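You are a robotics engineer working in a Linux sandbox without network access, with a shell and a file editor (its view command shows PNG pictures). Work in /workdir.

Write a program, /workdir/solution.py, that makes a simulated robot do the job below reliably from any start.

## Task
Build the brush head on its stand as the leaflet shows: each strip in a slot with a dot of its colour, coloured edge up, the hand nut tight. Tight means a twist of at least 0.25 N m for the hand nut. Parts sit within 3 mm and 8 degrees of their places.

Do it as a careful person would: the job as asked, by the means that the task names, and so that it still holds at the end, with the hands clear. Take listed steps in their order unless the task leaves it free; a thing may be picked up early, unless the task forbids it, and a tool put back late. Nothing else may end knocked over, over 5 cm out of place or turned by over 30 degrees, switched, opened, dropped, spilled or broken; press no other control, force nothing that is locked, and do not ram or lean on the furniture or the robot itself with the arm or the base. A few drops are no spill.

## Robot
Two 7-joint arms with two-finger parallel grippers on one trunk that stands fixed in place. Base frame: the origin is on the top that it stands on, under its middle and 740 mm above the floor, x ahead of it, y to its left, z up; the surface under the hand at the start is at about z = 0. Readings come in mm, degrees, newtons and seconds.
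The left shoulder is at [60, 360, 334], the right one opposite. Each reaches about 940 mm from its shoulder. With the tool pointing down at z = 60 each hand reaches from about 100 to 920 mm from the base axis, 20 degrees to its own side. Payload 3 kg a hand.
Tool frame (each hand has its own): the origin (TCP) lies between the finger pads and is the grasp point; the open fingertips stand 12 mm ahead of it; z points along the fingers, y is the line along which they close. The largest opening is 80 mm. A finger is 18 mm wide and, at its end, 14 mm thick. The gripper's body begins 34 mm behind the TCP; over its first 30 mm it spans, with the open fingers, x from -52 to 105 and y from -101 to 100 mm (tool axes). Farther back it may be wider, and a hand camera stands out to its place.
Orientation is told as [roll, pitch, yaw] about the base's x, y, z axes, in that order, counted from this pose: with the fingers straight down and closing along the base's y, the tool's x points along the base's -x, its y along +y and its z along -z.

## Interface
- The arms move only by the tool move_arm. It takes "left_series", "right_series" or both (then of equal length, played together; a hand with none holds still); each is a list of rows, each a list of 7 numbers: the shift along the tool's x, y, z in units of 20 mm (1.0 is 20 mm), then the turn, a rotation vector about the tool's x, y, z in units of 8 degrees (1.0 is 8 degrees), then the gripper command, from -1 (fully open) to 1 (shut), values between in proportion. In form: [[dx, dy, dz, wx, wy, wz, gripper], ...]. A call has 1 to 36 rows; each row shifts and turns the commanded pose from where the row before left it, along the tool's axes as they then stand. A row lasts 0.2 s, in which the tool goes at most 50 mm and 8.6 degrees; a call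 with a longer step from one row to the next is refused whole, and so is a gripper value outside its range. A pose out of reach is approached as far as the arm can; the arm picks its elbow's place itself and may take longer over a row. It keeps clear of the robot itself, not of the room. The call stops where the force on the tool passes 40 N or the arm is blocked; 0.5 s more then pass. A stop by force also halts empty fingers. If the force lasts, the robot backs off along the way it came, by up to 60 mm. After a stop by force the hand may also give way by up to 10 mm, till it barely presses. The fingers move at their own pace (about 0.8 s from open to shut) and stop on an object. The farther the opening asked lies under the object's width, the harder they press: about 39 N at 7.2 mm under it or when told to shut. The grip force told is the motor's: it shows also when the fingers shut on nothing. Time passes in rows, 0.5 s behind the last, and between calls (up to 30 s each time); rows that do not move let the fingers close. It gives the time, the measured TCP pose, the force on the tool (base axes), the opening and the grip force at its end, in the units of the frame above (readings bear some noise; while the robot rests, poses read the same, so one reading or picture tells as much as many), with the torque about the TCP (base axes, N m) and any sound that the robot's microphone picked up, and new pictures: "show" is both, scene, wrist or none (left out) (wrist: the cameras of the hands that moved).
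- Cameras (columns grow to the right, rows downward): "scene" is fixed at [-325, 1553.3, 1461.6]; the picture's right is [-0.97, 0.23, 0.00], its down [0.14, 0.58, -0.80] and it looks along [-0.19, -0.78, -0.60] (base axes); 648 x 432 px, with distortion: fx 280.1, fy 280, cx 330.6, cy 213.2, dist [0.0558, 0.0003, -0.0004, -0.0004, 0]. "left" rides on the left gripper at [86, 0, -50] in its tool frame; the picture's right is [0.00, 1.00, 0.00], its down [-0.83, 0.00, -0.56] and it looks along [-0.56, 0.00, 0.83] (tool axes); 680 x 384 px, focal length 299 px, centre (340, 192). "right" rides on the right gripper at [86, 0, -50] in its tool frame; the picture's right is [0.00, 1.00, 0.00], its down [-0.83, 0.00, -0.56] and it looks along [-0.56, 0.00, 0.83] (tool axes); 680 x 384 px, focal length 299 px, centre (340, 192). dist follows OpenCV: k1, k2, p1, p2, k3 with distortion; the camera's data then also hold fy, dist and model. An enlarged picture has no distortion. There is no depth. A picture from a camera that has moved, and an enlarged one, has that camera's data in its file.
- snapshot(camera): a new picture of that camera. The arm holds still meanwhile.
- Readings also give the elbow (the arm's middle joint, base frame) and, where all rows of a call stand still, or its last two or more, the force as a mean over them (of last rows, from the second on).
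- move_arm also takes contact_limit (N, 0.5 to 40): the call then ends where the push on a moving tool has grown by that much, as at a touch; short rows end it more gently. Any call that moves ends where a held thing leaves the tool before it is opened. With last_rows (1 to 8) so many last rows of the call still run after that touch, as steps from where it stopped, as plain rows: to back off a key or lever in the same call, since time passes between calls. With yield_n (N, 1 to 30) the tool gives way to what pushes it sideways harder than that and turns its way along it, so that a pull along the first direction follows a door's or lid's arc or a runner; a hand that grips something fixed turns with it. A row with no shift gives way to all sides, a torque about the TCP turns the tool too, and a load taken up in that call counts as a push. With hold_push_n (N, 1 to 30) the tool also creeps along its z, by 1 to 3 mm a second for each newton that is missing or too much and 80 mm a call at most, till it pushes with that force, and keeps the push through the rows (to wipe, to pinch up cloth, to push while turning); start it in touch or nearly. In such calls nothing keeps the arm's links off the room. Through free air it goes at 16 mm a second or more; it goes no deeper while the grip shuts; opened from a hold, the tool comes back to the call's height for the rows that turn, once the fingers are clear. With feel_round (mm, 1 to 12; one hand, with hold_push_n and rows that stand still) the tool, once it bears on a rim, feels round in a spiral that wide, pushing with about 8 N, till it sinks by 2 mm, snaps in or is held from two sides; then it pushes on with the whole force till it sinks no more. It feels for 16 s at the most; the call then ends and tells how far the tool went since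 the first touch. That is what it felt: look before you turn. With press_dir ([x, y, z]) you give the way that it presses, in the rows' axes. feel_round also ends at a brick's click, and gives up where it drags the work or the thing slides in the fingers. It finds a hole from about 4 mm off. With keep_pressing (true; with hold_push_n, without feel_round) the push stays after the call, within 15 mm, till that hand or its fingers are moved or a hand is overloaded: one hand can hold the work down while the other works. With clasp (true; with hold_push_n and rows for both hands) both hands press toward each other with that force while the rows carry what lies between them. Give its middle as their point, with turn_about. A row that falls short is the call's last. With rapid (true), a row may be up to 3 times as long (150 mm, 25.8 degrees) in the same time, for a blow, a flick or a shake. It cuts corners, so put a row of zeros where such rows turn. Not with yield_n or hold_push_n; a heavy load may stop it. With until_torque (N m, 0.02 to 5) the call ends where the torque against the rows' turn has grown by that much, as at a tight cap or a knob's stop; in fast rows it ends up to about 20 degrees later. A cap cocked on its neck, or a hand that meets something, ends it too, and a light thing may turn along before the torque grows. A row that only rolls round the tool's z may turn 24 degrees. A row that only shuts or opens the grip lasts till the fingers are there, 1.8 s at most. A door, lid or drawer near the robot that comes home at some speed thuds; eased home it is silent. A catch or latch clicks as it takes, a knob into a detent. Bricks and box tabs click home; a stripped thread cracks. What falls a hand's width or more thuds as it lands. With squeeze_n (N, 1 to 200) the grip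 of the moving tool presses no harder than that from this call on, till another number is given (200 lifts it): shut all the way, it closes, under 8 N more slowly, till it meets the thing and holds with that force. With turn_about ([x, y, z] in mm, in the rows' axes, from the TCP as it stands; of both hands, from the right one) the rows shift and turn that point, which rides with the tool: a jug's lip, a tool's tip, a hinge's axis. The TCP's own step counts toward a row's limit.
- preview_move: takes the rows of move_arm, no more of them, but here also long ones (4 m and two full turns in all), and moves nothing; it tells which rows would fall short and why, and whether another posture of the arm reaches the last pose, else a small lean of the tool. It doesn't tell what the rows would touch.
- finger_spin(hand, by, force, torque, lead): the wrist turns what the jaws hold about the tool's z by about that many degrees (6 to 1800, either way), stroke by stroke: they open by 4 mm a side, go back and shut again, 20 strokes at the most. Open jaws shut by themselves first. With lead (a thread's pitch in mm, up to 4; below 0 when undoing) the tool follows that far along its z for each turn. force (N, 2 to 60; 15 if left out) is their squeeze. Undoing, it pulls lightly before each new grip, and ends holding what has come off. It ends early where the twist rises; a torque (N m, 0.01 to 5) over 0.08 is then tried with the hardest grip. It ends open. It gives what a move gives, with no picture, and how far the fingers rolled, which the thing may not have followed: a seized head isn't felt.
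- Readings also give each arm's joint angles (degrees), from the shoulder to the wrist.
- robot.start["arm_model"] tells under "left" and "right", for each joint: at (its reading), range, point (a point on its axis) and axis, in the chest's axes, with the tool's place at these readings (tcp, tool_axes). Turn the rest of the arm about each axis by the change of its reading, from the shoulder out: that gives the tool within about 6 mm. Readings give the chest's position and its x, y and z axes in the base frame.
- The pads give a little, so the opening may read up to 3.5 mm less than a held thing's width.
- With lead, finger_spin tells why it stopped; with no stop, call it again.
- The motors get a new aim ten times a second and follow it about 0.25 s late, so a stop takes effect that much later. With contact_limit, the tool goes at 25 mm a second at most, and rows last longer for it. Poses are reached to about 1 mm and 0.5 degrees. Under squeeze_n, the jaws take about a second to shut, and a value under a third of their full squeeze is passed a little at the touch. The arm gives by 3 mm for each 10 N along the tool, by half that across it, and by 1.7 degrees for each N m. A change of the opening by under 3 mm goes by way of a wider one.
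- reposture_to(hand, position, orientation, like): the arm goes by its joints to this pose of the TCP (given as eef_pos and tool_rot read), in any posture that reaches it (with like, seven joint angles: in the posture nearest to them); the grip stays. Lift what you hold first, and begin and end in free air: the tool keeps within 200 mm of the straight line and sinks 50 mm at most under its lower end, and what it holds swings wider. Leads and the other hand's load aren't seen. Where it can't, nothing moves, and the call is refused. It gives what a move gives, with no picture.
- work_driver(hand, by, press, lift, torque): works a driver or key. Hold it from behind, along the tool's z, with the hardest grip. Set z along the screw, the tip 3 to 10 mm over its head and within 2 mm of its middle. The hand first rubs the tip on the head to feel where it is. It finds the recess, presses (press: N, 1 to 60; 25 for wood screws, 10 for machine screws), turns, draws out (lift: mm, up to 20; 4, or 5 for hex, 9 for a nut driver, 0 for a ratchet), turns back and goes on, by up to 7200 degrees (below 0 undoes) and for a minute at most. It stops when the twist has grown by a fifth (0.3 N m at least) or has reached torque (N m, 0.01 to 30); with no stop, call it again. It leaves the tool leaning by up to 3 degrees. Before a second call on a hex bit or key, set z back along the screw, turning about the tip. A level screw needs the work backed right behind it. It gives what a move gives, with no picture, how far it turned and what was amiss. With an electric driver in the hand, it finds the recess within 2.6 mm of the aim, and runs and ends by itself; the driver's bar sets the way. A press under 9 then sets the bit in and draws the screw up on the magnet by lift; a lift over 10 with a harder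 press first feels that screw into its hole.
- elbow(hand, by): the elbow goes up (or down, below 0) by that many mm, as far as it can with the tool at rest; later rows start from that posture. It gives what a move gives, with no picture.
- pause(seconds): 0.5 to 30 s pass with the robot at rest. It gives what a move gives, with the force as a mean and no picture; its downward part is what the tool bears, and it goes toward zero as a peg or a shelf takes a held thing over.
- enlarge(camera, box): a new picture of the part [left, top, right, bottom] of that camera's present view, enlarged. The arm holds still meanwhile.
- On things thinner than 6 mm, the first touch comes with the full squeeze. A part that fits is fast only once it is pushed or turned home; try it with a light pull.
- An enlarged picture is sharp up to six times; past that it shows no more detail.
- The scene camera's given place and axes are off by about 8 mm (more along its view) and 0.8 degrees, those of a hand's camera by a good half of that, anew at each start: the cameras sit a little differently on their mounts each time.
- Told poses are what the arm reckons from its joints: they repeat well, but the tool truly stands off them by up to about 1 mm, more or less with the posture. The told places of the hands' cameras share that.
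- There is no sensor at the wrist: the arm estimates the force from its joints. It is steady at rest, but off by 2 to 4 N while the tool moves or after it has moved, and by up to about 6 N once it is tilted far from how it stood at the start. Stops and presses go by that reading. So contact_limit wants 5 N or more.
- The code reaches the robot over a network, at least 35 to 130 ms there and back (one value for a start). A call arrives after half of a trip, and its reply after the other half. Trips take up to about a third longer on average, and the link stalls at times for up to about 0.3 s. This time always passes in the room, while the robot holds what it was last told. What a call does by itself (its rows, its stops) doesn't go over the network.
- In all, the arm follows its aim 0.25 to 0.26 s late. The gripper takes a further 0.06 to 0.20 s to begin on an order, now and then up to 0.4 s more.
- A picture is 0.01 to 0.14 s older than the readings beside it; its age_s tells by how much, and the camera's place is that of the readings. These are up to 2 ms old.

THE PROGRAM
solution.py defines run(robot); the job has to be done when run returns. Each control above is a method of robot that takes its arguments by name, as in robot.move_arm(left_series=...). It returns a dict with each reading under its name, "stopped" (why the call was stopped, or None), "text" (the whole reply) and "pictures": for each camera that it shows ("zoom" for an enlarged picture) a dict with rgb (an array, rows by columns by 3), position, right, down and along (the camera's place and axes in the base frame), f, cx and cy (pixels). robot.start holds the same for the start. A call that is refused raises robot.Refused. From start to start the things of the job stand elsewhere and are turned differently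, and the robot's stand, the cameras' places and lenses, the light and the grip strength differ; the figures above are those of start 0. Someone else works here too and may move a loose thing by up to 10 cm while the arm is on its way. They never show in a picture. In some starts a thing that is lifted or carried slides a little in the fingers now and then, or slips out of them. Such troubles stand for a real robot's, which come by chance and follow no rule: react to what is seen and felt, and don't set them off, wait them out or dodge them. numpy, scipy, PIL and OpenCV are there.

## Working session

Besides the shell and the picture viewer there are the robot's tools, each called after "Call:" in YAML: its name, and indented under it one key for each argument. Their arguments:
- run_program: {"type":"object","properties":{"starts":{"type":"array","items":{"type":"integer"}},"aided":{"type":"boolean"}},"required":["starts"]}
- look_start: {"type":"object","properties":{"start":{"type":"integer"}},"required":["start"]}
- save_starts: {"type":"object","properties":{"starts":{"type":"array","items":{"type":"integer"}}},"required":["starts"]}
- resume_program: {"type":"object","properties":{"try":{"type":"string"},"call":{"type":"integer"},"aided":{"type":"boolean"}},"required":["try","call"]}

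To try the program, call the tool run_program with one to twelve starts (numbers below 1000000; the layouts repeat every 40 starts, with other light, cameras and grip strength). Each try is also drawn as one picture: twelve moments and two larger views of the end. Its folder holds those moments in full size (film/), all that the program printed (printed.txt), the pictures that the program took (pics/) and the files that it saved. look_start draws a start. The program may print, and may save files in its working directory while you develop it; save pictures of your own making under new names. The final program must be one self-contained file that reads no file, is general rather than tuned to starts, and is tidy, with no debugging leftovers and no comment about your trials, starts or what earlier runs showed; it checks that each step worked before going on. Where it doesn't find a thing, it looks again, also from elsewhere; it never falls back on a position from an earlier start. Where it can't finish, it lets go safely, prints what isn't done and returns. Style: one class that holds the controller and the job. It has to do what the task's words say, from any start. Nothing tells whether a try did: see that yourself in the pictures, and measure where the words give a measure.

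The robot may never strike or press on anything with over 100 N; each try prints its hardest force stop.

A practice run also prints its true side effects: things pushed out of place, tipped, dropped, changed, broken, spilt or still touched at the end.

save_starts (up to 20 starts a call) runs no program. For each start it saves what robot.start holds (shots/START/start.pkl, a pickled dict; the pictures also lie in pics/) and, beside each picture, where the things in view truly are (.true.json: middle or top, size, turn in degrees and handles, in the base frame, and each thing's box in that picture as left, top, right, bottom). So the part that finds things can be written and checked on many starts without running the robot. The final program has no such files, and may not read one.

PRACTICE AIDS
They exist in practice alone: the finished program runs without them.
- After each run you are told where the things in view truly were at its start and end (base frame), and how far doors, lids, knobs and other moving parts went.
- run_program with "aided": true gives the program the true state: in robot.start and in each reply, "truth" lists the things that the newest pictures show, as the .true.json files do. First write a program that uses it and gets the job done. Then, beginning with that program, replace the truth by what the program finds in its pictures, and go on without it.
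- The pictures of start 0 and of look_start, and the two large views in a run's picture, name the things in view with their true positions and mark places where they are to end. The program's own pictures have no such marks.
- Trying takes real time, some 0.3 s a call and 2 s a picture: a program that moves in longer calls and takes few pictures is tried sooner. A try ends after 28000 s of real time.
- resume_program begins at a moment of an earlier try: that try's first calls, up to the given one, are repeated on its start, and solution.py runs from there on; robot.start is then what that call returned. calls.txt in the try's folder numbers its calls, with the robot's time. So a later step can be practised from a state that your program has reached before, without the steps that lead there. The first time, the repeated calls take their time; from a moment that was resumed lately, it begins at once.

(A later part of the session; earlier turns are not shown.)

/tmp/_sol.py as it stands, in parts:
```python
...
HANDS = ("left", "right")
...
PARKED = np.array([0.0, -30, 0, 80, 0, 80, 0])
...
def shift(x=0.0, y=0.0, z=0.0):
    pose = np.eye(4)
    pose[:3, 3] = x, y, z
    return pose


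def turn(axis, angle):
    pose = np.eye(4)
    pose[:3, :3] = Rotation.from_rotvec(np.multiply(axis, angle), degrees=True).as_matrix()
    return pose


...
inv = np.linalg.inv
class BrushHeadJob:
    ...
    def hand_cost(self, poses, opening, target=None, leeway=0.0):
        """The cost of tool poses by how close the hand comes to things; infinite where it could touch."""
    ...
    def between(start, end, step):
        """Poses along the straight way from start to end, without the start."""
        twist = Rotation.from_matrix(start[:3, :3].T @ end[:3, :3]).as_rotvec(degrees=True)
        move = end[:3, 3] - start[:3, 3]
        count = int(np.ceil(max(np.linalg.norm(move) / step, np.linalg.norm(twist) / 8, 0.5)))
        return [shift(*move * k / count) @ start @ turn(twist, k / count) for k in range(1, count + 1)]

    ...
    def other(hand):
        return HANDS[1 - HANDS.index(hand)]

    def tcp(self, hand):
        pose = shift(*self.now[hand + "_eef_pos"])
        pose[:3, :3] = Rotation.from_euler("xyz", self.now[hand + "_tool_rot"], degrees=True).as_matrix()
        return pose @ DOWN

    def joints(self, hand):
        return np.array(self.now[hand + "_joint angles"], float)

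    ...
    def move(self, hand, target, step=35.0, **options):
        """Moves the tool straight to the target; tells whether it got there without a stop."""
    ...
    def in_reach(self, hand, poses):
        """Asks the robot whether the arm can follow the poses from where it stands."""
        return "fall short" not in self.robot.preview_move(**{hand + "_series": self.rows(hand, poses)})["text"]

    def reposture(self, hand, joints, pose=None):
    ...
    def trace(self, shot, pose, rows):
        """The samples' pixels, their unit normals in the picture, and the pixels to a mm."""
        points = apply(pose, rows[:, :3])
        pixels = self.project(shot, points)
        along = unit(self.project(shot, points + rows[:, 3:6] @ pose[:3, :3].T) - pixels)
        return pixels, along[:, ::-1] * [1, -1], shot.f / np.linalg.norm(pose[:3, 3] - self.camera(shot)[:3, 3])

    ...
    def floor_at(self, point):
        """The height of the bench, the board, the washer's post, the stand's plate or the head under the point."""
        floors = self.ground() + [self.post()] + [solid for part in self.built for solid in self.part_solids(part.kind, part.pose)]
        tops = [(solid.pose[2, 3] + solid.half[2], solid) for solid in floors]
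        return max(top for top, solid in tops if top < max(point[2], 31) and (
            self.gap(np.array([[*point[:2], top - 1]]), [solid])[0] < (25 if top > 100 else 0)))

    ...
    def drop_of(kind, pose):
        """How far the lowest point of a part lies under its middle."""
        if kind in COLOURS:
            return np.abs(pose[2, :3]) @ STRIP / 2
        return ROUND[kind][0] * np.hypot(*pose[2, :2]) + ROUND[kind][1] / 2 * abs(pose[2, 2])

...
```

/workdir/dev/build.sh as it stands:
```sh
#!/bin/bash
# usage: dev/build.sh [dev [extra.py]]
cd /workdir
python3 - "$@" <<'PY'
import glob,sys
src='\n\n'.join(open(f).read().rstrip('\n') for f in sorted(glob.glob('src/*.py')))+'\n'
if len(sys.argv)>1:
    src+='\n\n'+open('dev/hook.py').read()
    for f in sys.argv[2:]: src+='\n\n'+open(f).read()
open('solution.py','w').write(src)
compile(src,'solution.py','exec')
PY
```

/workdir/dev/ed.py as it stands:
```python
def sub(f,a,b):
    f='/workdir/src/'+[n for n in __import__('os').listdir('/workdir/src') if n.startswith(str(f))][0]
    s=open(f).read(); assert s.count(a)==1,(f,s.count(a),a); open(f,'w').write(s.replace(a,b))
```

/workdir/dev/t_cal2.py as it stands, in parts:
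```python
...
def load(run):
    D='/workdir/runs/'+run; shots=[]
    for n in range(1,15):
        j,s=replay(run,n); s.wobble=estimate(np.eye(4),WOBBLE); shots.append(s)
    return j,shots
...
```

```bash
cd /workdir && sed -n 3700,4670p runs/023_start11/log.txt | grep -vE "fit \[|plan_set_down|is_seen|= swing.*True|= enter.*True|> look_|plan_mount|> examine|go_see|go_look" | sed -E 's/  +/ /g' | cut -c1-200 | head -150
```

```text
1046.6 758 = plan_shift <red [251.8 -45.3 16.8] t90 y-60 s0.00/0> 40 -> [18: <way left c85 [260.8 -60.8 28.6] lean46 yaw-60>] (7.0s)
1046.6 758 = plan_fetch <red [251.8 -15.3 16.8] t90 y-30 s0.00/0> -> () (0.0s)
1046.6 758 = plan_shift <red [251.8 -15.3 16.8] t90 y-30 s0.00/0> 40 -> [18: <way right c89 [238.8 -7.8 28.5] lean46 yaw150>] (7.4s)
1046.6 758 = plan_fetch <red [251.8 -15.3 16.8] t90 y-90 s0.00/0> -> () (0.0s)
1046.6 758 = plan_shift <red [251.8 -15.3 16.8] t90 y-90 s0.00/0> 40 -> [14: <way left c83 [251.9 -30.2 28.2] lean52 yaw-90>] (6.4s)
1046.6 758 = choose_set_down <red [426.6 353. 28. ] t90 y-90 s0.94/154> -> <way left c102 [251.9 -46.5 25.7] lean0 yaw30> (43.9s)
1086.4 763 < look_in_hand -> True [ 0.3 0.2 -8.3 -68.6 -69.1 69.4] (0.0s)
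1088.7 764 = move left [251.9 -46.5 41.7] 10 -> True ([251.8, -46.3, 41.9], [-1.3, 1.4, -1.6]) (0.0s)
1090.8 765 = move left [251.9 -46.5 25.7] 2 -> True ([252.0, -46.9, 26.1], [1.4, -0.2, -1.0]) (0.0s)
1102.3 772 < examine -> <red [252.3 -47.6 16.2] t90 y120 s0.89/187> (5.5s)
1102.3 772 < set_down -> None (49.5s)
1102.3 772 < shift_part -> None (57.2s)
1102.3 772 = plan_fetch <red [252.3 -47.6 16.2] t90 y120 s0.89/187> -> () (0.0s)
1102.3 772 > shift_part <red [252.3 -47.6 16.2] t90 y120 s0.89/187>
1102.3 772 = plan_shift <red [252.3 -47.6 16.2] t90 y120 s0.89/187> -> () (3.5s)
1102.3 772 = plan_drag <red [252.3 -47.6 16.2] t90 y120 s0.89/187> -> (<way left c-33 [116.9 -59.6 32.9] lean0 yaw105>,<way right c-33 [174.5 -2. 32.9] lean0 yaw165>) (3.8s)
1102.3 772 > drag <red [252.3 -47.6 16.2] t90 y120 s0.89/187> <way left c-33 [116.9 -59.6 32.9] lean0 yaw105>
1120.0 777 ! move_arm stopped in row 15 (left hand): the force on the tool changed by as much as was asked; the commanded pose now lies on the row's line, as far along as the tool got [] [207.1, -59.8
1123.7 777 = move left [206.9 -59.7 28.9] 2 -> False ([207.1, -59.8, 33.1], [-0.9, 1.2, -0.8]) (0.0s)
1124.6 779 ! move_arm stopped in row 9 (left hand): the force on the tool changed by as much as was asked; the commanded pose now lies on the row's line, as far along as the tool got [] [170.1, -59.7,
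1127.5 779 = move left [117.1 -59.6 30.9] 5 -> False ([170.1, -59.7, 32.5], [-2.8, 1.5, 5.6]) (0.0s)
1137.8 784 < examine -> <red [240.4 -48.4 16.1] t90 y120 s0.87/202> (5.2s)
1137.8 784 < drag -> None (5.3s)
1137.8 784 < shift_part -> None (12.6s)
1137.8 784 = plan_fetch <red [240.4 -48.4 16.1] t90 y120 s0.87/202> -> () (0.0s)
1137.8 784 > shift_part <red [240.4 -48.4 16.1] t90 y120 s0.87/202>
1137.8 784 = plan_shift <red [240.4 -48.4 16.1] t90 y120 s0.87/202> -> [4: <way right c124 [231.3 -32.8 27.8] lean28 yaw120>] (4.3s)
1137.8 784 > pick <red [240.4 -48.4 16.1] t90 y120 s0.87/202> <way right c124 [231.3 -32.8 27.8] lean28 yaw120>
1155.3 791 < look_again -> True (0.1s)
1155.3 791 > close_in right <red [240.7 -46.4 16.1] t90 y120 s0.87/202> [231.7 -30.8 27.8]
1159.1 793 = move right [231.7 -30.8 27.8] 4 -> True ([231.4, -31.3, 27.6], [0.5, 0.9, 3.2]) (0.0s)
1159.1 793 < close_in -> True (0.0s)
1159.1 793 > lift right <red [240.7 -46.4 16.1] t90 y120 s0.87/202>
1162.8 796 = move right [231.7 -30.8 63.8] 5 -> True ([231.7, -30.3, 63.8], [0.4, -1.4, 0.2]) (0.0s)
1164.4 798 < lift -> True (0.0s)
1164.4 798 < pick -> True (0.1s)
1164.4 799 < look_in_hand -> True [-11.4 0.6 -17.9 -80.9 -19.9 -20.6] (0.0s)
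1164.4 799 > set_down
1164.4 799 = plan_fetch <red [251.8 -45.3 19.8] t83 y148 s0.00/0> -> () (0.0s)
1164.4 799 = plan_shift <red [251.8 -45.3 19.8] t83 y148 s0.00/0> 40 -> [4: <way left c49 [252.3 -44.4 28.4] lean45 yaw-122>] (1.6s)
1164.4 799 = plan_fetch <red [251.8 -45.3 19.8] t83 y58 s0.00/0> -> () (0.0s)
1164.4 799 = plan_shift <red [251.8 -45.3 19.8] t83 y58 s0.00/0> 40 -> [6: <way left c44 [252.7 -45.8 29. ] lean31 yaw-32>] (2.3s)
1164.4 799 = plan_fetch <red [251.8 -45.3 19.8] t83 y28 s0.00/0> -> () (0.0s)
1164.4 799 = plan_shift <red [251.8 -45.3 19.8] t83 y28 s0.00/0> 40 -> [13: <way right c58 [245.5 -33.4 33.5] lean32 yaw-62>] (5.8s)
1164.4 799 = plan_fetch <red [251.8 -45.3 19.8] t83 y88 s0.00/0> -> () (0.0s)
1164.4 799 = plan_shift <red [251.8 -45.3 19.8] t83 y88 s0.00/0> 40 -> (<way right c50 [252.9 -45.3 29. ] lean31 yaw-2>,<way right c53 [253.2 -45.3 31.6] lean31 yaw-2>,<way left c97 [253.2 -45.3 31.1]
1164.4 799 = plan_fetch <red [251.8 -45.3 19.8] t83 y-62 s0.00/0> -> () (0.0s)
1164.4 799 = plan_shift <red [251.8 -45.3 19.8] t83 y-62 s0.00/0> 40 -> [18: <way left c92 [253.4 -51.3 31.1] lean52 yaw-53>] (7.2s)
1164.4 799 = plan_fetch <red [251.8 -45.3 19.8] t83 y178 s0.00/0> -> () (0.0s)
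1164.4 799 = plan_shift <red [251.8 -45.3 19.8] t83 y178 s0.00/0> 40 -> (<way left c48 [251.8 -44.2 28.4] lean45 yaw-92>,<way left c51 [251.8 -43.9 31.1] lean45 yaw-92>,<way right c116 [251.8 -43.8 31
1164.4 799 = plan_fetch <red [251.8 -45.3 19.8] t83 y-2 s0.00/0> -> () (0.0s)
1164.4 799 = plan_shift <red [251.8 -45.3 19.8] t83 y-2 s0.00/0> 40 -> [6: <way right c36 [251.8 -46.4 29. ] lean31 yaw-92>] (1.8s)
1164.4 799 = plan_fetch <red [251.8 -45.3 19.8] t83 y118 s0.00/0> -> () (0.0s)
1164.4 799 = plan_shift <red [251.8 -45.3 19.8] t83 y118 s0.00/0> 40 -> [5: <way left c50 [252.7 -44.7 28.4] lean45 yaw-152>] (2.1s)
1164.4 799 = choose_set_down <red [240.7 -46.4 16.1] t90 y120 s0.87/202> -> <way right c85 [266.5 -45.9 42.7] lean11 yaw0> (24.0s)
1193.7 804 < look_in_hand -> True [-11. 0.6 -18.4 -81. -20.3 -20.9] (0.0s)
1195.9 805 = move right [266.5 -45.9 58.7] 10 -> True ([266.3, -46.0, 58.8], [0.1, -0.5, 2.8]) (0.0s)
1198.0 806 = move right [266.5 -45.9 42.7] 2 -> True ([266.3, -45.7, 42.9], [-1.3, -0.2, 3.2]) (0.0s)
1209.4 813 < examine -> <red [254.3 -44.2 16.3] t90 y-2 s0.89/187> (5.3s)
1209.4 813 < set_down -> None (29.4s)
1209.4 813 < shift_part -> None (33.8s)
1209.4 813 = plan_fetch <red [254.3 -44.2 16.3] t90 y-2 s0.89/187> -> () (0.0s)
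1209.4 813 > shift_part <red [254.3 -44.2 16.3] t90 y-2 s0.89/187>
1209.4 813 = plan_shift <red [254.3 -44.2 16.3] t90 y-2 s0.89/187> -> [20: <way left c100 [254.3 -44.2 27.1] lean15 yaw178>] (7.6s)
1209.4 813 > pick <red [254.3 -44.2 16.3] t90 y-2 s0.89/187> <way left c100 [254.3 -44.2 27.1] lean15 yaw178>
1231.8 820 < look_again -> True (0.1s)
1231.8 820 > close_in left <red [255.1 -46.4 16.1] t90 y-2 s0.89/187> [255.1 -46.4 27.4]
1235.7 822 = move left [255.1 -46.4 27.4] 4 -> True ([255.0, -46.9, 27.0], [0.5, 0.4, 1.1]) (0.0s)
1235.7 822 < close_in -> True (0.0s)
1235.7 822 > lift left <red [255.1 -46.4 16.1] t90 y-2 s0.89/187>
1239.6 825 = move left [255.1 -46.4 63.4] 5 -> True ([254.5, -46.3, 62.9], [-2.4, 0.4, -0.7]) (0.0s)
1241.2 827 < lift -> True (0.0s)
1241.2 827 < pick -> True (0.2s)
1241.2 828 < look_in_hand -> True [ -2.7 0.8 -10.2 15.3 -120.4 119.1] (0.2s)
1241.2 828 > set_down
1241.2 828 = plan_fetch <red [251.8 -45.3 16.9] t91 y0 s0.00/0> -> () (0.0s)
1241.2 828 = plan_shift <red [251.8 -45.3 16.9] t91 y0 s0.00/0> 40 -> () (2.5s)
1241.2 828 = plan_fetch <red [251.8 -45.3 16.9] t91 y90 s0.00/0> -> () (0.0s)
1241.2 828 = plan_shift <red [251.8 -45.3 16.9] t91 y90 s0.00/0> 40 -> [12: <way left c86 [251.8 -63.3 28.7] lean46 yaw-89>] (6.6s)
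1241.2 828 = plan_fetch <red [251.8 -45.3 16.9] t91 y-90 s0.00/0> -> () (0.0s)
1241.2 828 = plan_shift <red [251.8 -45.3 16.9] t91 y-90 s0.00/0> 40 -> [11: <way left c86 [252. -63.3 28.7] lean46 yaw-90>] (5.9s)
1241.2 828 = plan_fetch <red [251.8 -45.3 16.9] t91 y-60 s0.00/0> -> () (0.0s)
1241.2 828 = plan_shift <red [251.8 -45.3 16.9] t91 y-60 s0.00/0> 40 -> [18: <way left c86 [261. -60.8 28.7] lean46 yaw-60>] (7.6s)
1241.2 828 = plan_fetch <red [251.8 -45.3 16.9] t91 y-180 s0.00/0> -> () (0.0s)
1241.2 828 = plan_shift <red [251.8 -45.3 16.9] t91 y-180 s0.00/0> 40 -> (<way left c54 [251.8 -45.4 28.3] lean53 yaw-90>) (0.8s)
1241.2 828 = plan_fetch <red [251.8 -45.3 16.9] t91 y150 s0.00/0> -> () (0.0s)
1241.2 828 = plan_shift <red [251.8 -45.3 16.9] t91 y150 s0.00/0> 40 -> (<way left c61 [251.7 -45.4 28.3] lean53 yaw-120>,<way left c99 [251.7 -45.4 28.3] lean52 yaw150>,<way right c100 [251.7 -45.4 2
1241.2 828 = plan_fetch <red [251.8 -45.3 16.9] t91 y120 s0.00/0> -> () (0.0s)
1241.2 828 = plan_shift <red [251.8 -45.3 16.9] t91 y120 s0.00/0> 40 -> [5: <way left c61 [251.7 -45.3 28.3] lean53 yaw-150>] (2.4s)
1241.2 828 = plan_fetch <red [251.8 -45.3 16.9] t91 y60 s0.00/0> -> () (0.0s)
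1241.2 828 = plan_shift <red [251.8 -45.3 16.9] t91 y60 s0.00/0> 40 -> (<way right c65 [251.7 -45.2 28.3] lean53 yaw150>,<way left c65 [251.7 -45.2 28.3] lean53 yaw150>,<way left c94 [251.7 -45.2 28.3
1241.2 828 = choose_set_down <red [255.1 -46.4 16.1] t90 y-2 s0.89/187> -> <way left c100 [251.9 -46.1 27.8] lean14 yaw0> (29.6s)
1279.5 833 < look_in_hand -> True [ -3. -0.5 -10.8 15.1 -119.8 119.4] (0.3s)
1282.0 834 = move left [251.9 -46.1 43.8] 10 -> True ([251.8, -46.1, 44.0], [-0.2, -0.9, 0.4]) (0.0s)
1284.1 835 = move left [251.9 -46.1 27.8] 2 -> True ([252.1, -46.2, 28.1], [-2.0, -0.8, -1.1]) (0.0s)
1297.7 844 < examine -> <red [252. -46.8 16.1] t90 y-180 s0.93/154> (5.5s)
1297.7 844 < set_down -> None (35.4s)
1297.7 844 < shift_part -> None (43.4s)
1297.7 844 = plan_fetch <red [252. -46.8 16.1] t90 y-180 s0.93/154> -> () (0.0s)
1297.7 844 > shift_part <red [252. -46.8 16.1] t90 y-180 s0.93/154>
1297.7 844 = plan_shift <red [252. -46.8 16.1] t90 y-180 s0.93/154> -> () (3.5s)
1297.7 844 = plan_drag <red [252. -46.8 16.1] t90 y-180 s0.93/154> -> (<way right c-31 [120. 85.6 32.8] lean0 yaw-135>,<way left c-31 [165.4 7. 32.8] lean0 yaw15>) (4.3s)
1297.7 844 > drag <red [252. -46.8 16.1] t90 y-180 s0.93/154> <way right c-31 [120. 85.6 32.8] lean0 yaw-135>
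1320.3 852 ! move_arm stopped in row 15 (right hand): the force on the tool changed by as much as was asked; the commanded pose now lies on the row's line, as far along as the tool got [] [218.9, -13.
1323.8 852 = move right [218.8 -13.6 28.8] 2 -> False ([218.9, -13.1, 33.3], [0.4, -1.6, 2.9]) (0.0s)
1324.8 854 ! move_arm stopped in row 3 (right hand): the force on the tool changed by as much as was asked; the commanded pose now lies on the row's line, as far along as the tool got [] [216.1, -10.1
1326.3 854 = move right [120.1 86.1 31.1] 5 -> False ([216.1, -10.1, 33.0], [-0.6, 0.2, 3.9]) (0.0s)
1336.1 859 < examine -> <red [250.9 -44.8 16.3] t90 y-180 s0.93/181> (5.2s)
1336.1 859 < drag -> None (5.3s)
1336.1 859 < shift_part -> None (13.1s)
1336.1 859 = plan_fetch <red [250.9 -44.8 16.3] t90 y-180 s0.93/181> -> () (0.0s)
1336.1 859 > shift_part <red [250.9 -44.8 16.3] t90 y-180 s0.93/181>
1336.1 859 = plan_shift <red [250.9 -44.8 16.3] t90 y-180 s0.93/181> -> () (3.5s)
1336.1 859 = plan_drag <red [250.9 -44.8 16.3] t90 y-180 s0.93/181> -> (<way right c-31 [118.8 87.6 33. ] lean0 yaw45>,<way left c-31 [164.2 8.9 33. ] lean0 yaw15>) (4.3s)
1336.1 859 > drag <red [250.9 -44.8 16.3] t90 y-180 s0.93/181> <way right c-31 [118.8 87.6 33. ] lean0 yaw45>
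1351.3 864 ! move_arm stopped in row 14 (right hand): the force on the tool changed by as much as was asked; the commanded pose now lies on the row's line, as far along as the tool got [] [217.8, -11.
1354.7 864 = move right [217.6 -11.6 29. ] 2 -> False ([217.8, -11.2, 33.5], [0.7, -0.9, 1.7]) (0.0s)
1355.7 866 ! move_arm stopped in row 3 (right hand): the force on the tool changed by as much as was asked; the commanded pose now lies on the row's line, as far along as the tool got [] [214.8, -9.0,
1357.3 866 = move right [119. 88. 31.3] 5 -> False ([214.8, -9.0, 33.0], [0.1, -0.5, 3.8]) (0.0s)
1365.8 871 < examine -> <red [249.6 -43.9 16.6] t90 y-180 s0.90/166> (5.4s)
1365.8 871 < drag -> None (5.4s)
1365.8 871 < shift_part -> None (13.3s)
1365.8 871 = plan_fetch <red [249.6 -43.9 16.6] t90 y-180 s0.90/166> -> () (0.0s)
```

```bash
cd /workdir && cat dev/t_land.py dev/t_r11b.py dev/rep.py dev/ed.py
```

```text
from rep import *
def w(ways): return '%s c%.0f lean%.0f yaw%.0f'%(ways[0].hand[0],ways[0].cost,180-tilt_of(ways[0].path[-1]),yaw_of(ways[0].path[-1]@DOWN)) if ways else 'NONE'
def chain(j,p,verbose=True,most=5):
    """offline rehearsal of the regrips"""
    out=[]; j.loose.append(p); j.setbacks=[]; j.held=None; res='LOOP'
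    for k in range(most):
        t=time.time(); a=j.plan_fetch(p)
        if a: out.append('FETCH '+w(a)); res='ok%d'%k; break
        b=j.plan_shift(p); t1=time.time()-t
        if not b:
            d=j.plan_drag(p) if hasattr(j,'plan_drag') else []
            if d: pull=d[0].path[3][:3,3]-d[0].path[2][:3,3]; p.pose=shift(*pull)@p.pose; out.append("drag %s %s (%.0fs)"%(w(d),np.round(pull),time.time()-t)); continue
            out.append('NOSHIFT %.0fs'%t1); res='STUCK'; break
        p.hand=b[0].hand; p.in_hand=j.settled(p.kind,b[0].in_hand); j.held=p; t=time.time()
        s=j.choose_set_down(p); j.held=None; j.setbacks.append((s.hand,s.path[-1]))
        p.pose=s.rest; out.append('%s (%.0fs) -> %s up%s lean%.0f (%.0fs)'%(w(b),t1,np.round(s.rest[:3,3]).astype(int),np.round(s.rest[2,:3]).astype(int),180-tilt_of(s.path[-1]),time.time()-t))
    j.loose=[o for o in j.loose if o is not p]
    return res,out
if __name__=='__main__':
    j,s=replay('020_start23',142); j.loose=[p for p in j.loose if p.kind!='blue']
    for yaw in (-30,60,150):
      for roll in (90,-90):
        p=estimate(shift(340,150,16.7)@turn(Z,yaw)@turn(X,roll),np.ones(6),'blue'); print(yaw,roll,*chain(j,p),flush=True)
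from t_land import *
j,s=replay('022_start11',24)
p=estimate(shift(158.2,421.5,8),np.ones(6),'ring')
t=time.time(); print(*chain(j,p),time.time()-t)
from lib import *
def replay(run,n):
    D='/workdir/runs/'+run
    j=BrushHeadJob(Record(start=pickle.load(open(D+'/start.pkl','rb'))))
    d=pickle.load(open(D+'/s%03d.pkl'%n,'rb')); st=d.pop('state')
    for k,v in st.items(): setattr(j,k,v)
    s=Record(**d); s.raw=d['image']; s.image=cv2.GaussianBlur(d['image'].astype(np.float32),(0,0),0.7)
    for h in HANDS: j.aim[h]=j.tcp(h); j.jaw[h]=j.now[h+'_opening']
    return j,s
def fits(run,n):
    return [Record(kind=k,pose=p,share=sh) for ns,k,p,sh in pickle.load(open('/workdir/runs/'+run+'/fits.pkl','rb')) if n in ns]
def view(items,out='/workdir/pics/m1.png',cols=2,k=1,scale=1.0,gain=1.2):
    ims=[]
    for it in items:
        run,n=it[:2]; j,s=replay(run,n); F=fits(run,n); mode=it[2] if len(it)>2 else 'b'
        F=[] if mode=='n' or not F else [max(F,key=lambda f:f.share)] if mode=='b' else F[-1:]
        if F: j.loose=[p for p in j.loose if p.kind!=F[0].kind or np.linalg.norm(p.pose[:3,3]-F[0].pose[:3,3])>10]; j.built=[p for p in j.built if p.kind!=F[0].kind or np.linalg.norm(p.pose[:3,3]-F[0].pose[:3,3])>10]
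        if F and j.held is not None and j.held.kind==F[0].kind: j.held=None
        im=overlay(j,s,F,k,gain); cv2.putText(im,'%s %d'%(run[4:],n),(5,20),0,0.6,(0,255,255),2); ims.append(im)
    sheet(ims,cols,out,scale)
if __name__=='__main__':
    items=[];run=None
    for a in sys.argv[1:]:
        if '_' in a: run=a
        elif a[-1] in 'nl': items.append((run,int(a[:-1]),a[-1]))
        else: items.append((run,int(a)))
    view(items,cols=2 if len(items)<=6 else 3,scale=1 if len(items)<=6 else 0.7)
def sub(f,a,b):
    f='/workdir/src/'+[n for n in __import__('os').listdir('/workdir/src') if n.startswith(str(f))][0]
    s=open(f).read(); assert s.count(a)==1,(f,s.count(a),a); open(f,'w').write(s.replace(a,b))
```

```bash
cd /workdir && grep -h "finger_spin" runs/02*/log.txt | sed -E 's/^ *[0-9.]+ +[0-9]+ +//; s/\[.*//' | sort | uniq -c; grep -n "finger_spin" runs/023_start19/calls.txt | head; grep -n -i "spin" runs/023_start19/log.txt | cut -c1-300; sed -n 761,2829p runs/023_start11/log.txt | grep -vE "fit \[|plan_set_down|is_seen|= swing.*True|= enter.*True|> look_|plan_mount|> examine|go_see|go_look" | sed -E 's/  +/ /g' | cut -c1-180 | head -90
```

```text
      1 ! finger_spin it has come off its thread and is still held 
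      1 ! finger_spin it turns too hard, or the strokes slip, at about 0.47 N m 
     20 ! finger_spin the twist at the wrist rose to the torque asked for 
602:602 824.0 s finger_spin
603:603 888.8 s finger_spin
604:604 937.7 s finger_spin
618:618 1024.0 s finger_spin
619:619 1087.5 s finger_spin
620:620 1147.8 s finger_spin
667:667 1274.1 s finger_spin
668:668 1338.6 s finger_spin
669:669 1375.3 s finger_spin
1662: 758.0  601     > spin left 1 0.50
1663: 888.8  604        ! finger_spin it turns too hard, or the strokes slip, at about 0.47 N m [] [364.6, 45.1, 160.0] [-0.2, -0.8, -0.5] 58.0
1664: 937.7  604     < spin -> it turns too hard, or the strokes slip, at about 0.47 N m  (0.2s)
1695: 954.5  617      > spin left -1 1.00
1696:1087.5  620         ! finger_spin it has come off its thread and is still held [] [364.0, 45.1, 174.1] [-1.0, 0.5, 0.0] 37.7
1697:1147.8  620      < spin -> it has come off its thread and is still held  (0.2s)
1869:1206.2  666     > spin left 1 0.50
1870:1338.6  669        ! finger_spin the twist at the wrist rose to the torque asked for [] [364.8, 45.2, 157.2] [0.6, -0.3, -1.7] 58.7
1871:1375.3  669     < spin -> the twist at the wrist rose to the torque asked for  (0.2s)
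 149.8 100 > do_step ring
 149.8 100 = plan_fetch <ring [188.3 -11.3 8. ] t0 y-56 s0.94/154> -> [4: <way right c3 [188.3 -11.3 14. ] lean0 yaw-176>] (0.2s)
 149.8 100 = stays_in_reach <ring [188.3 -11.3 8. ] t0 y-56 s0.94/154> -> True (0.2s)
 149.8 100 = plan_fetch <ring [158.2 422.1 8.2] t0 y4 s0.95/155> -> () (0.3s)
 149.8 100 = stays_in_reach <ring [158.2 422.1 8.2] t0 y4 s0.95/155> -> False (0.3s)
 149.8 100 = plan_fetch <ring [158.2 422.1 8.2] t0 y4 s0.95/155> -> () (0.3s)
 149.8 100 > shift_part <ring [158.2 422.1 8.2] t0 y4 s0.95/155>
 149.8 100 = plan_shift <ring [158.2 422.1 8.2] t0 y4 s0.95/155> -> (<way left c57 [164.8 435.6 19.6] lean52 yaw64>,<way left c57 [164.8 435.6 19.6] lean52 yaw64>) (8.1s)
 149.8 100 > pick <ring [158.2 422.1 8.2] t0 y4 s0.95/155> <way left c57 [164.8 435.6 19.6] lean52 yaw64>
 167.8 106 < look_again -> True (0.1s)
 167.8 106 > close_in left <ring [157.6 421.2 8. ] t0 y4 s0.95/155> [164.2 434.7 19.5]
 171.5 108 = move left [164.2 434.7 19.5] 4 -> True ([163.8, 434.4, 19.6], [1.1, -0.7, 0.5]) (0.0s)
 171.5 108 < close_in -> True (0.0s)
 171.5 108 > lift left <ring [157.6 421.2 8. ] t0 y4 s0.95/155>
 174.0 111 = holds -> False (42.8, 80.0) (0.0s)
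 174.0 111 = holds -> False (42.8, 80.0) (0.0s)
 174.0 111 < lift -> False (0.0s)
 175.4 112 < pick -> False (0.1s)
 175.4 112 < shift_part -> None (8.2s)
 175.4 112 > search ring 2 [157.3 421.3 8. ]
 183.2 120 < examine -> None (0.5s)
 199.1 130 < examine -> None (0.5s)
 215.5 141 < examine -> None (1.8s)
 220.8 144 = swing right [137. -42.4 1.9 163.7 -6.1 83.5 -15. ] [ -84.4 -202.2 271.1] -> False (0.1s)
 220.8 144 = enter <way right c9 [ -84.4 -202.2 271.1] lean26 yaw155> -> False (0.1s)
 220.8 144 = swing right [136.8 -35.5 1.8 169. -6.6 71.2 -13.6] [ -84.5 -202.2 211.1] -> False (0.1s)
 220.8 144 = enter <way right c11 [ -84.5 -202.2 211.1] lean26 yaw155> -> False (0.1s)
 220.8 144 = swing right [149.3 -50.5 3.3 168.6 -11.6 83.6 -30.6] [ -89.6 -230.6 271.1] -> False (0.1s)
 220.8 144 = enter <way right c14 [ -89.6 -230.6 271.1] lean26 yaw-175> -> False (0.1s)
 220.8 144 < examine -> None (0.4s)
 220.8 144 = swing right [139.2 -47.7 0. 166.4 -0. 87. -0.1] [ -82.1 -237.4 271.1] -> False (0.1s)
 220.8 144 = enter <way right c31 [ -82.1 -237.4 271.1] lean26 yaw139> -> False (0.1s)
 220.8 144 = swing right [ 139.4 -35.4 -0. 163.8 0. 67.9 -180. ] [-139.3 -189.2 242.4] -> False (0.1s)
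 220.8 144 = enter <way right c32 [-139.3 -189.2 242.4] lean16 yaw-41> -> False (0.1s)
 220.8 144 = swing right [153.3 -50.3 1.6 167.9 -5.3 87.2 -13.9] [ -94.8 -263.3 271.1] -> False (0.1s)
 220.8 144 = enter <way right c35 [ -94.8 -263.3 271.1] lean26 yaw169> -> False (0.1s)
 220.8 144 < examine -> None (0.4s)
 220.8 144 = swing right [150.9 -39.7 0. 161.8 -0. 83.5 -0.1] [-132.6 -252.6 271.1] -> False (0.1s)
 220.8 144 = enter <way right c15 [-132.6 -252.6 271.1] lean26 yaw151> -> False (0.1s)
 220.8 144 = swing right [150.9 -32.8 0. 167. -0. 71.4 -0.1] [-132.6 -252.7 211.1] -> False (0.1s)
 220.8 144 = enter <way right c15 [-132.6 -252.7 211.1] lean26 yaw151> -> False (0.1s)
 220.8 144 = swing right [139. -42.2 -1.9 163.5 6. 83.4 14.9] [-112.4 -232. 271.1] -> False (0.1s)
 220.8 144 = enter <way right c16 [-112.4 -232. 271.1] lean26 yaw121> -> False (0.1s)
 220.8 144 = swing left [160.6 41.6 -54.6 92.1 18.4 65.2 92.1] [-210.9 -250.9 241.5] -> False (0.1s)
 220.8 144 = enter <way left c31 [-210.9 -250.9 241.5] lean16 yaw-13> -> False (0.1s)
 220.8 144 = swing left [160.3 46.3 -58.2 96.9 14.6 59.3 -89.9] [-138.2 -268.3 210.2] -> False (0.1s)
 220.8 144 = enter <way left c36 [-138.2 -268.3 210.2] lean26 yaw167> -> False (0.1s)
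 220.8 144 < examine -> None (0.6s)
 235.4 154 < examine -> None (1.8s)
 244.4 162 < examine -> None (1.8s)
 246.6 164 = swing left [ 39.3 59.1 11.1 49.4 16. 63. 105.5] [ 598.8 -266.6 210.2] -> False (0.1s)
 246.6 164 = enter <way left c3 [ 598.8 -266.6 210.2] lean26 yaw67> -> False (0.1s)
 246.6 164 = swing left [ 52.7 41.1 -0. 85. -0. 28.3 -179.9] [ 543.9 -274.3 210.2] -> False (0.1s)
 246.6 164 = enter <way left c4 [ 543.9 -274.3 210.2] lean26 yaw127> -> False (0.1s)
 246.6 164 = swing left [ 63.4 44.8 -9.6 77.5 -12.6 37.6 -136.2] [ 526.6 -297.2 210.2] -> False (0.1s)
 246.6 164 = enter <way left c4 [ 526.6 -297.2 210.2] lean26 yaw157> -> False (0.1s)
 250.8 167 = swing right [ 21.7 18. -6.6 112. -18.5 68.5 -39.9] [ 602.2 -267.7 211.1] -> False (0.1s)
 250.8 167 = enter <way right c6 [ 602.2 -267.7 211.1] lean26 yaw65> -> False (0.1s)
 250.8 167 = swing right [ 24.5 8.8 -7.1 126.8 -29.9 54.5 -57.6] [ 573.8 -262.4 211.1] -> False (0.1s)
 250.8 167 = enter <way right c7 [ 573.8 -262.4 211.1] lean26 yaw95> -> False (0.1s)
 254.6 170 < examine -> None (1.0s)
 260.0 174 < examine -> None (0.5s)
 277.0 186 < examine -> None (1.7s)
 286.1 192 < examine -> None (0.6s)
 290.5 195 < examine -> None (0.6s)
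 298.1 203 < examine -> None (1.9s)
 310.3 210 < examine -> None (0.6s)
 313.2 213 < examine -> None (0.6s)
 313.2 214 < examine -> None (0.4s)
 319.1 217 < examine -> None (0.5s)
 333.4 229 < examine -> None (2.0s)
 346.6 238 < examine -> None (2.0s)
 352.9 243 < examine -> None (0.5s)
 360.9 247 < examine -> None (0.6s)
 367.9 253 = swing left [-35.4 26.9 3.8 97.2 8.7 79.6 21. ] [568.5 640.3 210.2] -> False (0.1s)
 367.9 253 = enter <way left c1 [568.5 640.3 210.2] lean26 yaw56> -> False (0.1s)
 373.4 257 < examine -> None (0.6s)
 373.4 257 = swing left [ 77.4 -4.5 1.7 143.5 31.8 52.7 52.7] [ 83.3 -71.6 210.2] -> False (0.0s)
 373.4 257 = enter <way left c3 [ 83.3 -71.6 210.2] lean26 yaw-4> -> False (0.0s)
 373.4 257 = swing left [ 87.3 -14.6 -5.3 156.9 40.9 36.6 74.7] [ 77.7 -43.5 210.2] -> False (0.0s)
 373.4 257 = enter <way left c4 [ 77.7 -43.5 210.2] lean26 yaw26> -> False (0.0s)
 374.8 259 = swing left [ 76.8 -10.9 1.4 140.7 28.6 61.1 57.3] [ 83.3 -71.7 270.2] -> False (0.1s)
 374.8 259 = enter <way left c6 [ 83.3 -71.7 270.2] lean26 yaw-4> -> False (0.1s)
 380.7 263 < examine -> None (0.7s)
 402.0 277 < examine -> None (0.5s)
 406.1 280 < examine -> None (0.5s)
 423.4 292 < examine -> None (0.5s)
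 423.4 292 = swing left [ 86. -19.6 -0.6 158.9 6.7 45. -134.4] [ 78.4 2.9 209.8] -> False (0.0s)
 423.4 292 = enter <way left c15 [ 78.4 2.9 209.8] lean6 yaw145> -> False (0.0s)
 423.4 292 = swing left [ 78.9 -9.9 0.1 150.3 14.4 52.4 -146. ] [105.5 -16. 196.9] -> False (0.0s)
```

```bash
cd /workdir && sed -n 761,2829p runs/023_start11/log.txt | grep -E "> examine|< examine|search|< pick|> pick|do_step|shift_part|drag|< set_down|REFUSED" | sed -E 's/  +/ /g' | cut -c1-150 | awk '/> examine/{a=$0; next} /< examine/{print a " " $0; next} {print}' | cut -c1-200 | head -90; ls runs/023_start11 | head -20
```

```text
 149.8 100 > do_step ring
 149.8 100 > shift_part <ring [158.2 422.1 8.2] t0 y4 s0.95/155>
 149.8 100 > pick <ring [158.2 422.1 8.2] t0 y4 s0.95/155> <way left c57 [164.8 435.6 19.6] lean52 yaw64>
 175.4 112 < pick -> False (0.1s)
 175.4 112 < shift_part -> None (8.2s)
 175.4 112 > search ring 2 [157.3 421.3 8. ]
 179.5 117 > examine ring [312. 246. 14.] 1  183.2 120 < examine -> None (0.5s)
 190.9 126 > examine ring [-78. 660. 14.] 1  199.1 130 < examine -> None (0.5s)
 205.7 135 > examine ring [522. 614. 14.] 2  215.5 141 < examine -> None (1.8s)
 215.5 141 > examine ring [ -34. -226. 14.] 2  220.8 144 < examine -> None (0.4s)
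 220.8 144 > examine ring [ -40. -274. 14.] 2  220.8 144 < examine -> None (0.4s)
 220.8 144 > examine ring [ -84. -280. 14.] 2  220.8 144 < examine -> None (0.6s)
 225.1 147 > examine ring [466. 614. 14.] 2  235.4 154 < examine -> None (1.8s)
 235.4 154 > examine ring [450. 640. 14.] 2  244.4 162 < examine -> None (1.8s)
 244.4 162 > examine ring [ 578. -318. 14.] 1  254.6 170 < examine -> None (1.0s)
 254.6 170 > examine ring [412. 238. 14.] 1  260.0 174 < examine -> None (0.5s)
 268.0 180 > examine ring [ 466. -136. 14.] 1  277.0 186 < examine -> None (1.7s)
 277.0 186 > examine ring [222. 654. 14.] 1  286.1 192 < examine -> None (0.6s)
 286.1 192 > examine ring [352. 244. 14.] 1  290.5 195 < examine -> None (0.6s)
 290.5 195 > examine ring [446. 152. 14.] 1  298.1 203 < examine -> None (1.9s)
 302.7 206 > examine ring [430. 614. 14.] 1  310.3 210 < examine -> None (0.6s)
 310.3 210 > examine ring [306. 616. 14.] 1  313.2 213 < examine -> None (0.6s)
 313.2 213 > examine ring [294. 690. 14.] 1  313.2 214 < examine -> None (0.4s)
 313.2 214 > examine ring [118. 104. 14.] 1  319.1 217 < examine -> None (0.5s)
 322.6 222 > examine ring [486. 578. 14.] 2  333.4 229 < examine -> None (2.0s)
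 333.4 229 > examine ring [ 466. -216. 14.] 1  346.6 238 < examine -> None (2.0s)
 346.6 238 > examine ring [44. -6. 14.] 1  352.9 243 < examine -> None (0.5s)
 352.9 243 > examine ring [436. 708. 14.] 1  360.9 247 < examine -> None (0.6s)
 367.9 253 > examine ring [538. 594. 14.] 1  373.4 257 < examine -> None (0.6s)
 373.4 257 > examine ring [ 28. -68. 14.] 1  380.7 263 < examine -> None (0.7s)
 394.8 273 > examine ring [426. 590. 14.] 1  402.0 277 < examine -> None (0.5s)
 402.0 277 > examine ring [308. 138. 14.] 1  406.1 280 < examine -> None (0.5s)
 415.9 288 > examine ring [494. 640. 14.] 1  423.4 292 < examine -> None (0.5s)
 423.4 292 > examine ring [32. 36. 14.] 1  433.8 301 < examine -> None (2.0s)
 433.8 301 > examine ring [354. 590. 14.] 1  441.4 305 < examine -> None (0.6s)
 446.5 310 > examine ring [460. 702. 14.] 2  457.6 317 < examine -> None (2.0s)
 457.6 317 > examine ring [444. 658. 14.] 1  462.9 322 < examine -> None (0.5s)
 462.9 322 > examine ring [408. 660. 14.] 1  462.9 323 < examine -> None (0.4s)
 462.9 323 > examine ring [188. 658. 14.] 1  466.5 326 < examine -> None (0.5s)
 474.3 332 > examine ring [-64. 672. 14.] 1  482.8 336 < examine -> None (0.6s)
 482.8 336 > examine ring [-62. 706. 14.] 1  482.8 337 < examine -> None (0.4s)
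 482.8 337 > examine ring [-30. 638. 14.] 1  482.8 338 < examine -> None (0.4s)
 482.8 338 > examine ring [202. 708. 14.] 1  487.0 341 < examine -> None (0.6s)
 494.0 346 > examine ring [174. 610. 14.] 1  500.1 349 < examine -> None (0.5s)
 500.1 349 > examine ring [320. 604. 14.] 1  500.1 350 < examine -> None (0.4s)
 500.1 350 > examine ring [246. 610. 14.] 1  500.1 351 < examine -> None (0.4s)
 500.1 351 > examine ring [280. 612. 14.] 1  500.1 352 < examine -> None (0.4s)
 509.2 358 > examine ring [294. 660. 14.] 1  517.0 362 < examine -> None (0.5s)
 517.0 362 > examine ring [132. 672. 14.] 1  520.9 365 < examine -> None (0.6s)
 520.9 365 > examine ring [128. 612. 14.] 1  520.9 366 < examine -> None (0.4s)
 520.9 366 > examine ring [206. 614. 14.] 1  520.9 367 < examine -> None (0.4s)
 527.5 372 > examine ring [516. 706. 14.] 1  534.9 376 < examine -> None (0.7s)
 534.9 376 > examine ring [460. 568. 14.] 1  538.0 379 < examine -> None (0.5s)
 538.0 379 > examine ring [346. 650. 14.] 1  538.0 380 < examine -> None (0.4s)
 538.0 380 > examine ring [390. 604. 14.] 1  538.0 381 < examine -> None (0.4s)
 543.5 386 > examine ring [488. 698. 14.] 2  551.9 392 < examine -> None (2.0s)
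 551.9 392 > examine ring [-36. 688. 14.] 1  557.8 397 < examine -> None (0.6s)
 557.8 397 > examine ring [476. 648. 14.] 1  561.4 400 < examine -> None (0.5s)
 569.2 406 > examine ring [480. 596. 14.] 2  580.0 413 < examine -> None (1.9s)
 580.0 413 > examine ring [426. 568. 14.] 1  585.0 418 < examine -> None (0.5s)
 585.0 418 > examine ring [220. 592. 14.] 1  588.0 421 < examine -> None (0.5s)
 588.0 421 > examine ring [238. 688. 14.] 1  588.0 422 < examine -> None (0.4s)
 596.6 428 > examine ring [348. 710. 14.] 1  605.3 432 < examine -> None (0.6s)
 605.3 432 > examine ring [-84. 682. 14.] 1  609.5 435 < examine -> None (0.5s)
 609.5 435 > examine ring [406. 130. 14.] 1  615.6 438 < examine -> None (0.5s)
 615.6 438 > examine ring [320. 570. 14.] 1  619.9 441 < examine -> None (0.5s)
 625.8 446 > examine ring [ 80. -10. 14.] 1  625.8 447 < examine -> None (0.3s)
 625.8 447 > examine ring [82. 40. 14.] 1  625.8 448 < examine -> None (0.4s)
 625.8 448 > examine ring [428. 268. 14.] 1  630.7 451 < examine -> None (0.5s)
 630.7 451 > examine ring [52. 44. 14.] 1  641.3 459 < examine -> None (1.8s)
 641.3 459 < search -> False (60.6s)
 641.3 459 > pick <ring [188.3 -11.3 8. ] t0 y-56 s0.94/154> <way right c4 [188.3 -11.3 14. ] lean0 yaw-176>
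 661.8 473 < pick -> True (0.1s)
 682.0 492 < do_step -> None (70.4s)
calls.txt
film
film.png
fits.pkl
log.txt
pics
printed.txt
s001.pkl
s002.pkl
s003.pkl
s004.pkl
s005.pkl
s006.pkl
s007.pkl
s008.pkl
s009.pkl
s010.pkl
s011.pkl
s012.pkl
s013.pkl
```

```bash
cd /workdir && cat runs/023_start11/printed.txt | tail -30 | cut -c1-300; cd dev; python3 - <<'E'
from rep import *
for n in range(24,120):
    try: d=pickle.load(open('/workdir/runs/023_start11/s%03d.pkl'%n,'rb'))
    except Exception as e: break
    r=[(t['centre'],t.get('tilt')) for t in d['truth'] if t['name']=='spacer ring']
    if n<36 or n%10==0: print(n,d['state']['now']['t'],d['hand'],r)
E
```

```text
Stopped: found no place to put the red strip down. Not done: red strip, blue strip, blue strip, blue strip, blue strip, end flange, spacer ring, washer, hand nut
The hands are not clear: found no place to put the red strip down
t=1400 calls=918 shots=198 cpu=338
24 122.4 right [([158.0, 422.0, 8.0], 0), ([189.0, -11.0, 8.0], 0)]
25 130.8 right [([158.0, 422.0, 8.0], 0), ([189.0, -11.0, 8.0], 0)]
26 136.0 right [([158.0, 422.0, 8.0], 0), ([189.0, -11.0, 8.0], 0)]
27 142.1 right [([158.0, 422.0, 8.0], 0), ([189.0, -11.0, 8.0], 0)]
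28 149.8 left [([158.0, 422.0, 8.0], 0), ([189.0, -11.0, 8.0], 0)]
29 167.8 left [([158.0, 422.0, 8.0], 0), ([189.0, -11.0, 8.0], 0)]
30 179.5 left [([138.0, 395.0, 8.0], 0), ([189.0, -11.0, 8.0], 0)]
31 183.2 left [([138.0, 395.0, 8.0], 0), ([189.0, -11.0, 8.0], 0)]
32 190.9 right [([138.0, 395.0, 8.0], 0), ([189.0, -11.0, 8.0], 0)]
33 199.1 left [([138.0, 395.0, 8.0], 0), ([189.0, -11.0, 8.0], 0)]
34 205.7 left [([138.0, 395.0, 8.0], 0), ([189.0, -11.0, 8.0], 0)]
35 211.7 left [([138.0, 395.0, 8.0], 0), ([189.0, -11.0, 8.0], 0)]
40 240.7 left [([138.0, 395.0, 8.0], 0), ([189.0, -11.0, 8.0], 0)]
50 298.1 left [([138.0, 395.0, 8.0], 0), ([189.0, -11.0, 8.0], 0)]
60 346.6 left [([138.0, 395.0, 8.0], 0), ([189.0, -11.0, 8.0], 0)]
70 410.7 left [([138.0, 395.0, 8.0], 0), ([189.0, -11.0, 8.0], 0)]
80 462.9 left [([138.0, 395.0, 8.0], 0), ([189.0, -11.0, 8.0], 0)]
90 500.1 left [([138.0, 395.0, 8.0], 0), ([189.0, -11.0, 8.0], 0)]
100 538.0 left [([138.0, 395.0, 8.0], 0), ([189.0, -11.0, 8.0], 0)]
110 585.0 left [([138.0, 395.0, 8.0], 0), ([189.0, -11.0, 8.0], 0)]
```

```bash
cd /workdir/dev && cat > /tmp/e1.py <<'E'
from ed import sub
sub(10,'''        self.jaw = {hand: 80.0 for hand in HANDS}
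''','''        self.berth = dict(self.aim)
        self.jaw = {hand: 80.0 for hand in HANDS}
''')
sub(20,'''        near, same = np.zeros((2, len(paths)))
        for pose in (pose for who, pose in self.setbacks if who == hand):
            offsets = inv(pose) @ paths
            apart, likeness = np.linalg.norm(offsets[..., :3, 3], axis=-1), np.trace(offsets, axis1=-2, axis2=-1)
            near += ((apart < 20) & (likeness > 3.88)).any(1)
            same += ((apart < 5) & (likeness > 3.98)).any(1)
        return np.where(same < 2, 20 * near, np.inf)
''','''        around, near, same = np.zeros((3, len(paths)))
        for pose in (pose for who, pose in self.setbacks if who == hand):
            offsets = inv(pose) @ paths
            apart, likeness = np.linalg.norm(offsets[..., :3, 3], axis=-1), np.trace(offsets, axis1=-2, axis2=-1)
            around += apart[:, 0] < 60
            near += ((apart < 20) & (likeness > 3.88)).any(1)
            same += ((apart < 5) & (likeness > 3.98)).any(1)
        return np.where(same < 2, 8 * around + 20 * near, np.inf)
''')
sub(20,'''        self.aim[hand] = pose if arrived else self.tcp(hand)
        return arrived

    def sweep_is_free(self, hand, start, end):
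        """Whether the arm and its load stay clear of the room while the joints go evenly from start to end."""
        postures = np.linspace(start, end, 20)
''','''        self.aim[hand] = self.berth[hand] = pose if arrived else self.tcp(hand)
        return arrived

    def sweep_is_free(self, hand, *stations):
        """Whether the arm and its load stay clear of the room while the joints go evenly from one posture to the next."""
        postures = np.vstack([np.linspace(start, end, 20) for start, end in zip(stations, stations[1:])])
''')
sub(20,'''    def swing(self, hand, joints, pose=None):
        """Goes by the joints to a posture, over a raised posture if the direct way is barred."""
        start = self.joints(hand)
        if self.sweep_is_free(hand, start, joints) and self.reposture(hand, joints, pose):
            return True
        for share in (0.25, 0.5, 0.8):
            start = self.joints(hand)
            over = (start + joints) / 2
            over[1:6] += share * (PARKED - over)[1:6]
            if self.sweep_is_free(hand, start, over) and self.sweep_is_free(hand, over, joints):
                return self.reposture(hand, over) and self.reposture(hand, joints, pose)
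        return False
''','''    def sweep(self, hand, joints, pose):
        """Goes by the joints to a posture, over a raised posture if the direct way is barred."""
        if self.sweep_is_free(hand, self.joints(hand), joints) and self.reposture(hand, joints, pose):
            return True
        start = self.joints(hand)
        for back, share in product((0, 15, 30), (0.25, 0.5, 0.8)):
            over = (start + joints) / 2
            over[1:6] += share * (PARKED - over)[1:6]
            over[1] -= back
            if self.sweep_is_free(hand, start, over, joints):
                return self.reposture(hand, over) and self.reposture(hand, joints, pose)
        return False

    def swing(self, hand, joints, pose=None):
        """Sweeps to a posture; an arm that cannot leave its place goes back to where it came in, or up and off the wall."""
        start, here = self.joints(hand), self.aim[hand]
        if self.sweep(hand, joints, pose):
            return True
        if np.abs(self.joints(hand) - start).max() > 1 or hand in self.parked:
            return False
        for refuge in (self.berth[hand], shift(min(450 - here[0, 3], 0), 0, 70) @ here):
            course = self.between(self.aim[hand], refuge, 20)
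            if len(course) > 1 and np.isfinite(self.hand_cost(np.array(course[1:]), 80, self.held)).all() and self.in_reach(hand, [refuge]):
                if self.move(hand, refuge) and self.sweep(hand, joints, pose):
                    return True
        return False
''')
sub(60,'''            found = [(frame @ turn(Y, 90 * k), *((0, height / 2) if k % 2 else (height / 2, radius / 3)))''',
'''            found = [(frame @ turn(Y, 90 * k), *((0, height / 2) if k % 2 else (height / 2, radius / 10)))''')
sub(50,'''        self.loose = [other for other in self.loose if np.linalg.norm(other.pose[:3, 3] - part.pose[:3, 3]) > 7] + [part]
''','''        sunk = self.floor_at(part.pose[:3, 3]) + self.drop_of(kind, part.pose) - part.pose[2, 3]
        part.pose = shift(z=sunk * (0 < sunk < 2)) @ part.pose
        self.loose = [other for other in self.loose if np.linalg.norm(other.pose[:3, 3] - part.pose[:3, 3]) > 7] + [part]
''')
E
PYTHONPATH=. python3 /tmp/e1.py && cd .. && dev/build.sh && cd dev && cat lib.py | head -30; cat t_s24.py t_s29.py; OMP_NUM_THREADS=1 python3 t_r11b.py
```

```text
import glob,sys,pickle,time
sys.path.insert(0,'/workdir/dev')
from data import *
_src='\n'.join(open(f).read() for f in sorted(glob.glob('/workdir/src/*.py')))
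open('/tmp/_sol.py','w').write(_src)
exec(compile(_src,'/tmp/_sol.py','exec'))
np.set_printoptions(precision=2,suppress=True,linewidth=170)
KIND={'end flange':'flange','hand nut':'nut','slotted hub':'hub','spacer ring':'ring','thick washer':'washer','red brush strip':'red','blue brush strip':'blue','dressing stand':'stand'}
def job(d):
    j=BrushHeadJob(Record(start=d['start']))
    shots=[];last=None
    for s in d['shots']:
        r=Record(**s); r.raw=s['image']; r.image=cv2.GaussianBlur(s['image'].astype(np.float32),(0,0),0.7)
        r.wobble=last.wobble if last is not None and np.allclose(last.told,r.told,atol=0.02) else estimate(np.eye(4),WOBBLE)
        shots.append(r); last=r
    return j,shots
def true(d,kind): return [t for t in d['truth'] if KIND.get(t['name'])==kind]
def overlay(j,shot,parts,k=2,gain=1.0,all=False):
    im=cv2.resize(np.clip(shot.image*gain,0,255).astype(np.uint8),None,fx=k,fy=k,interpolation=cv2.INTER_CUBIC)
    for p in parts:
        rows=j.facing(shot,p.kind,p.pose) if all else j.visible(shot,p)
        if not len(rows): continue
        px,n,sc=j.trace(shot,p.pose,rows); px=(px+0.5)*k-0.5; t=n[:,::-1]*[1,-1]*max(1,0.4*sc*k)
        for a,b in zip(px-t,px+t): cv2.line(im,tuple(np.round(a*16).astype(int)),tuple(np.round(b*16).astype(int)),(0,255,0),1,cv2.LINE_AA,4)
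    return im
def vec(p): return np.array([*p[:3,3],*Rotation.from_matrix(p[:3,:3]).as_rotvec(degrees=True)])
from rep import *
for run in ('023_start24','023_start30','023_start17'):
    st=pickle.load(open('/workdir/runs/%s/start.pkl'%run,'rb')); j=BrushHeadJob(Record(start=st))
    for hand in HANDS:
        q=j.joints(hand); t=j.tcp(hand); up=shift(z=max(350-t[2,3],0))@t; q2,_=j.inverse(hand,up[None],q[None])
        post=np.linspace(q2[0],PARKED,20); poses=j.forward(hand,post)[0]
        pts=np.vstack([j.finger_points(80)[::4],j.palm_points()[::2]])
        print(run,hand,t[:3,3],q2[0],'\n  hand',np.round(j.gap(apply(poses,pts),j.ground()+j.fixtures()).min(1)),'\n  link',np.round(j.link_gap(hand,post)))
from rep import *
import re
j,s=replay('023_start29',90)
print(j.board[:3,3])
for tgt in ([-82.9,19.2,132.4,154.1,-18.6,35.2,-204.6],):
    post=np.linspace(PARKED,tgt,20); poses=j.forward('right',post)[0]
    pts=np.vstack([j.finger_points(22)[::4],j.palm_points()[::2]]); P=apply(poses,pts)
    for q,p,a,g,l in zip(post,poses,P,j.gap(P,j.ground()+j.fixtures()).min(1),j.link_gap('right',post)): print(np.round(q),np.round(p[:3,3]),'maxx %.0f gap %.0f link %.0f'%(a[:,0].max(),g,l))
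ok2 ['drag l c4 lean48 yaw15 [35. 35.  0.] (12s)', 'l c30 lean38 yaw15 (5s) -> [252 -45  20] up[0 0 1] lean38 (1s)', 'FETCH r c4 lean0 yaw-120'] 17.778183460235596
```

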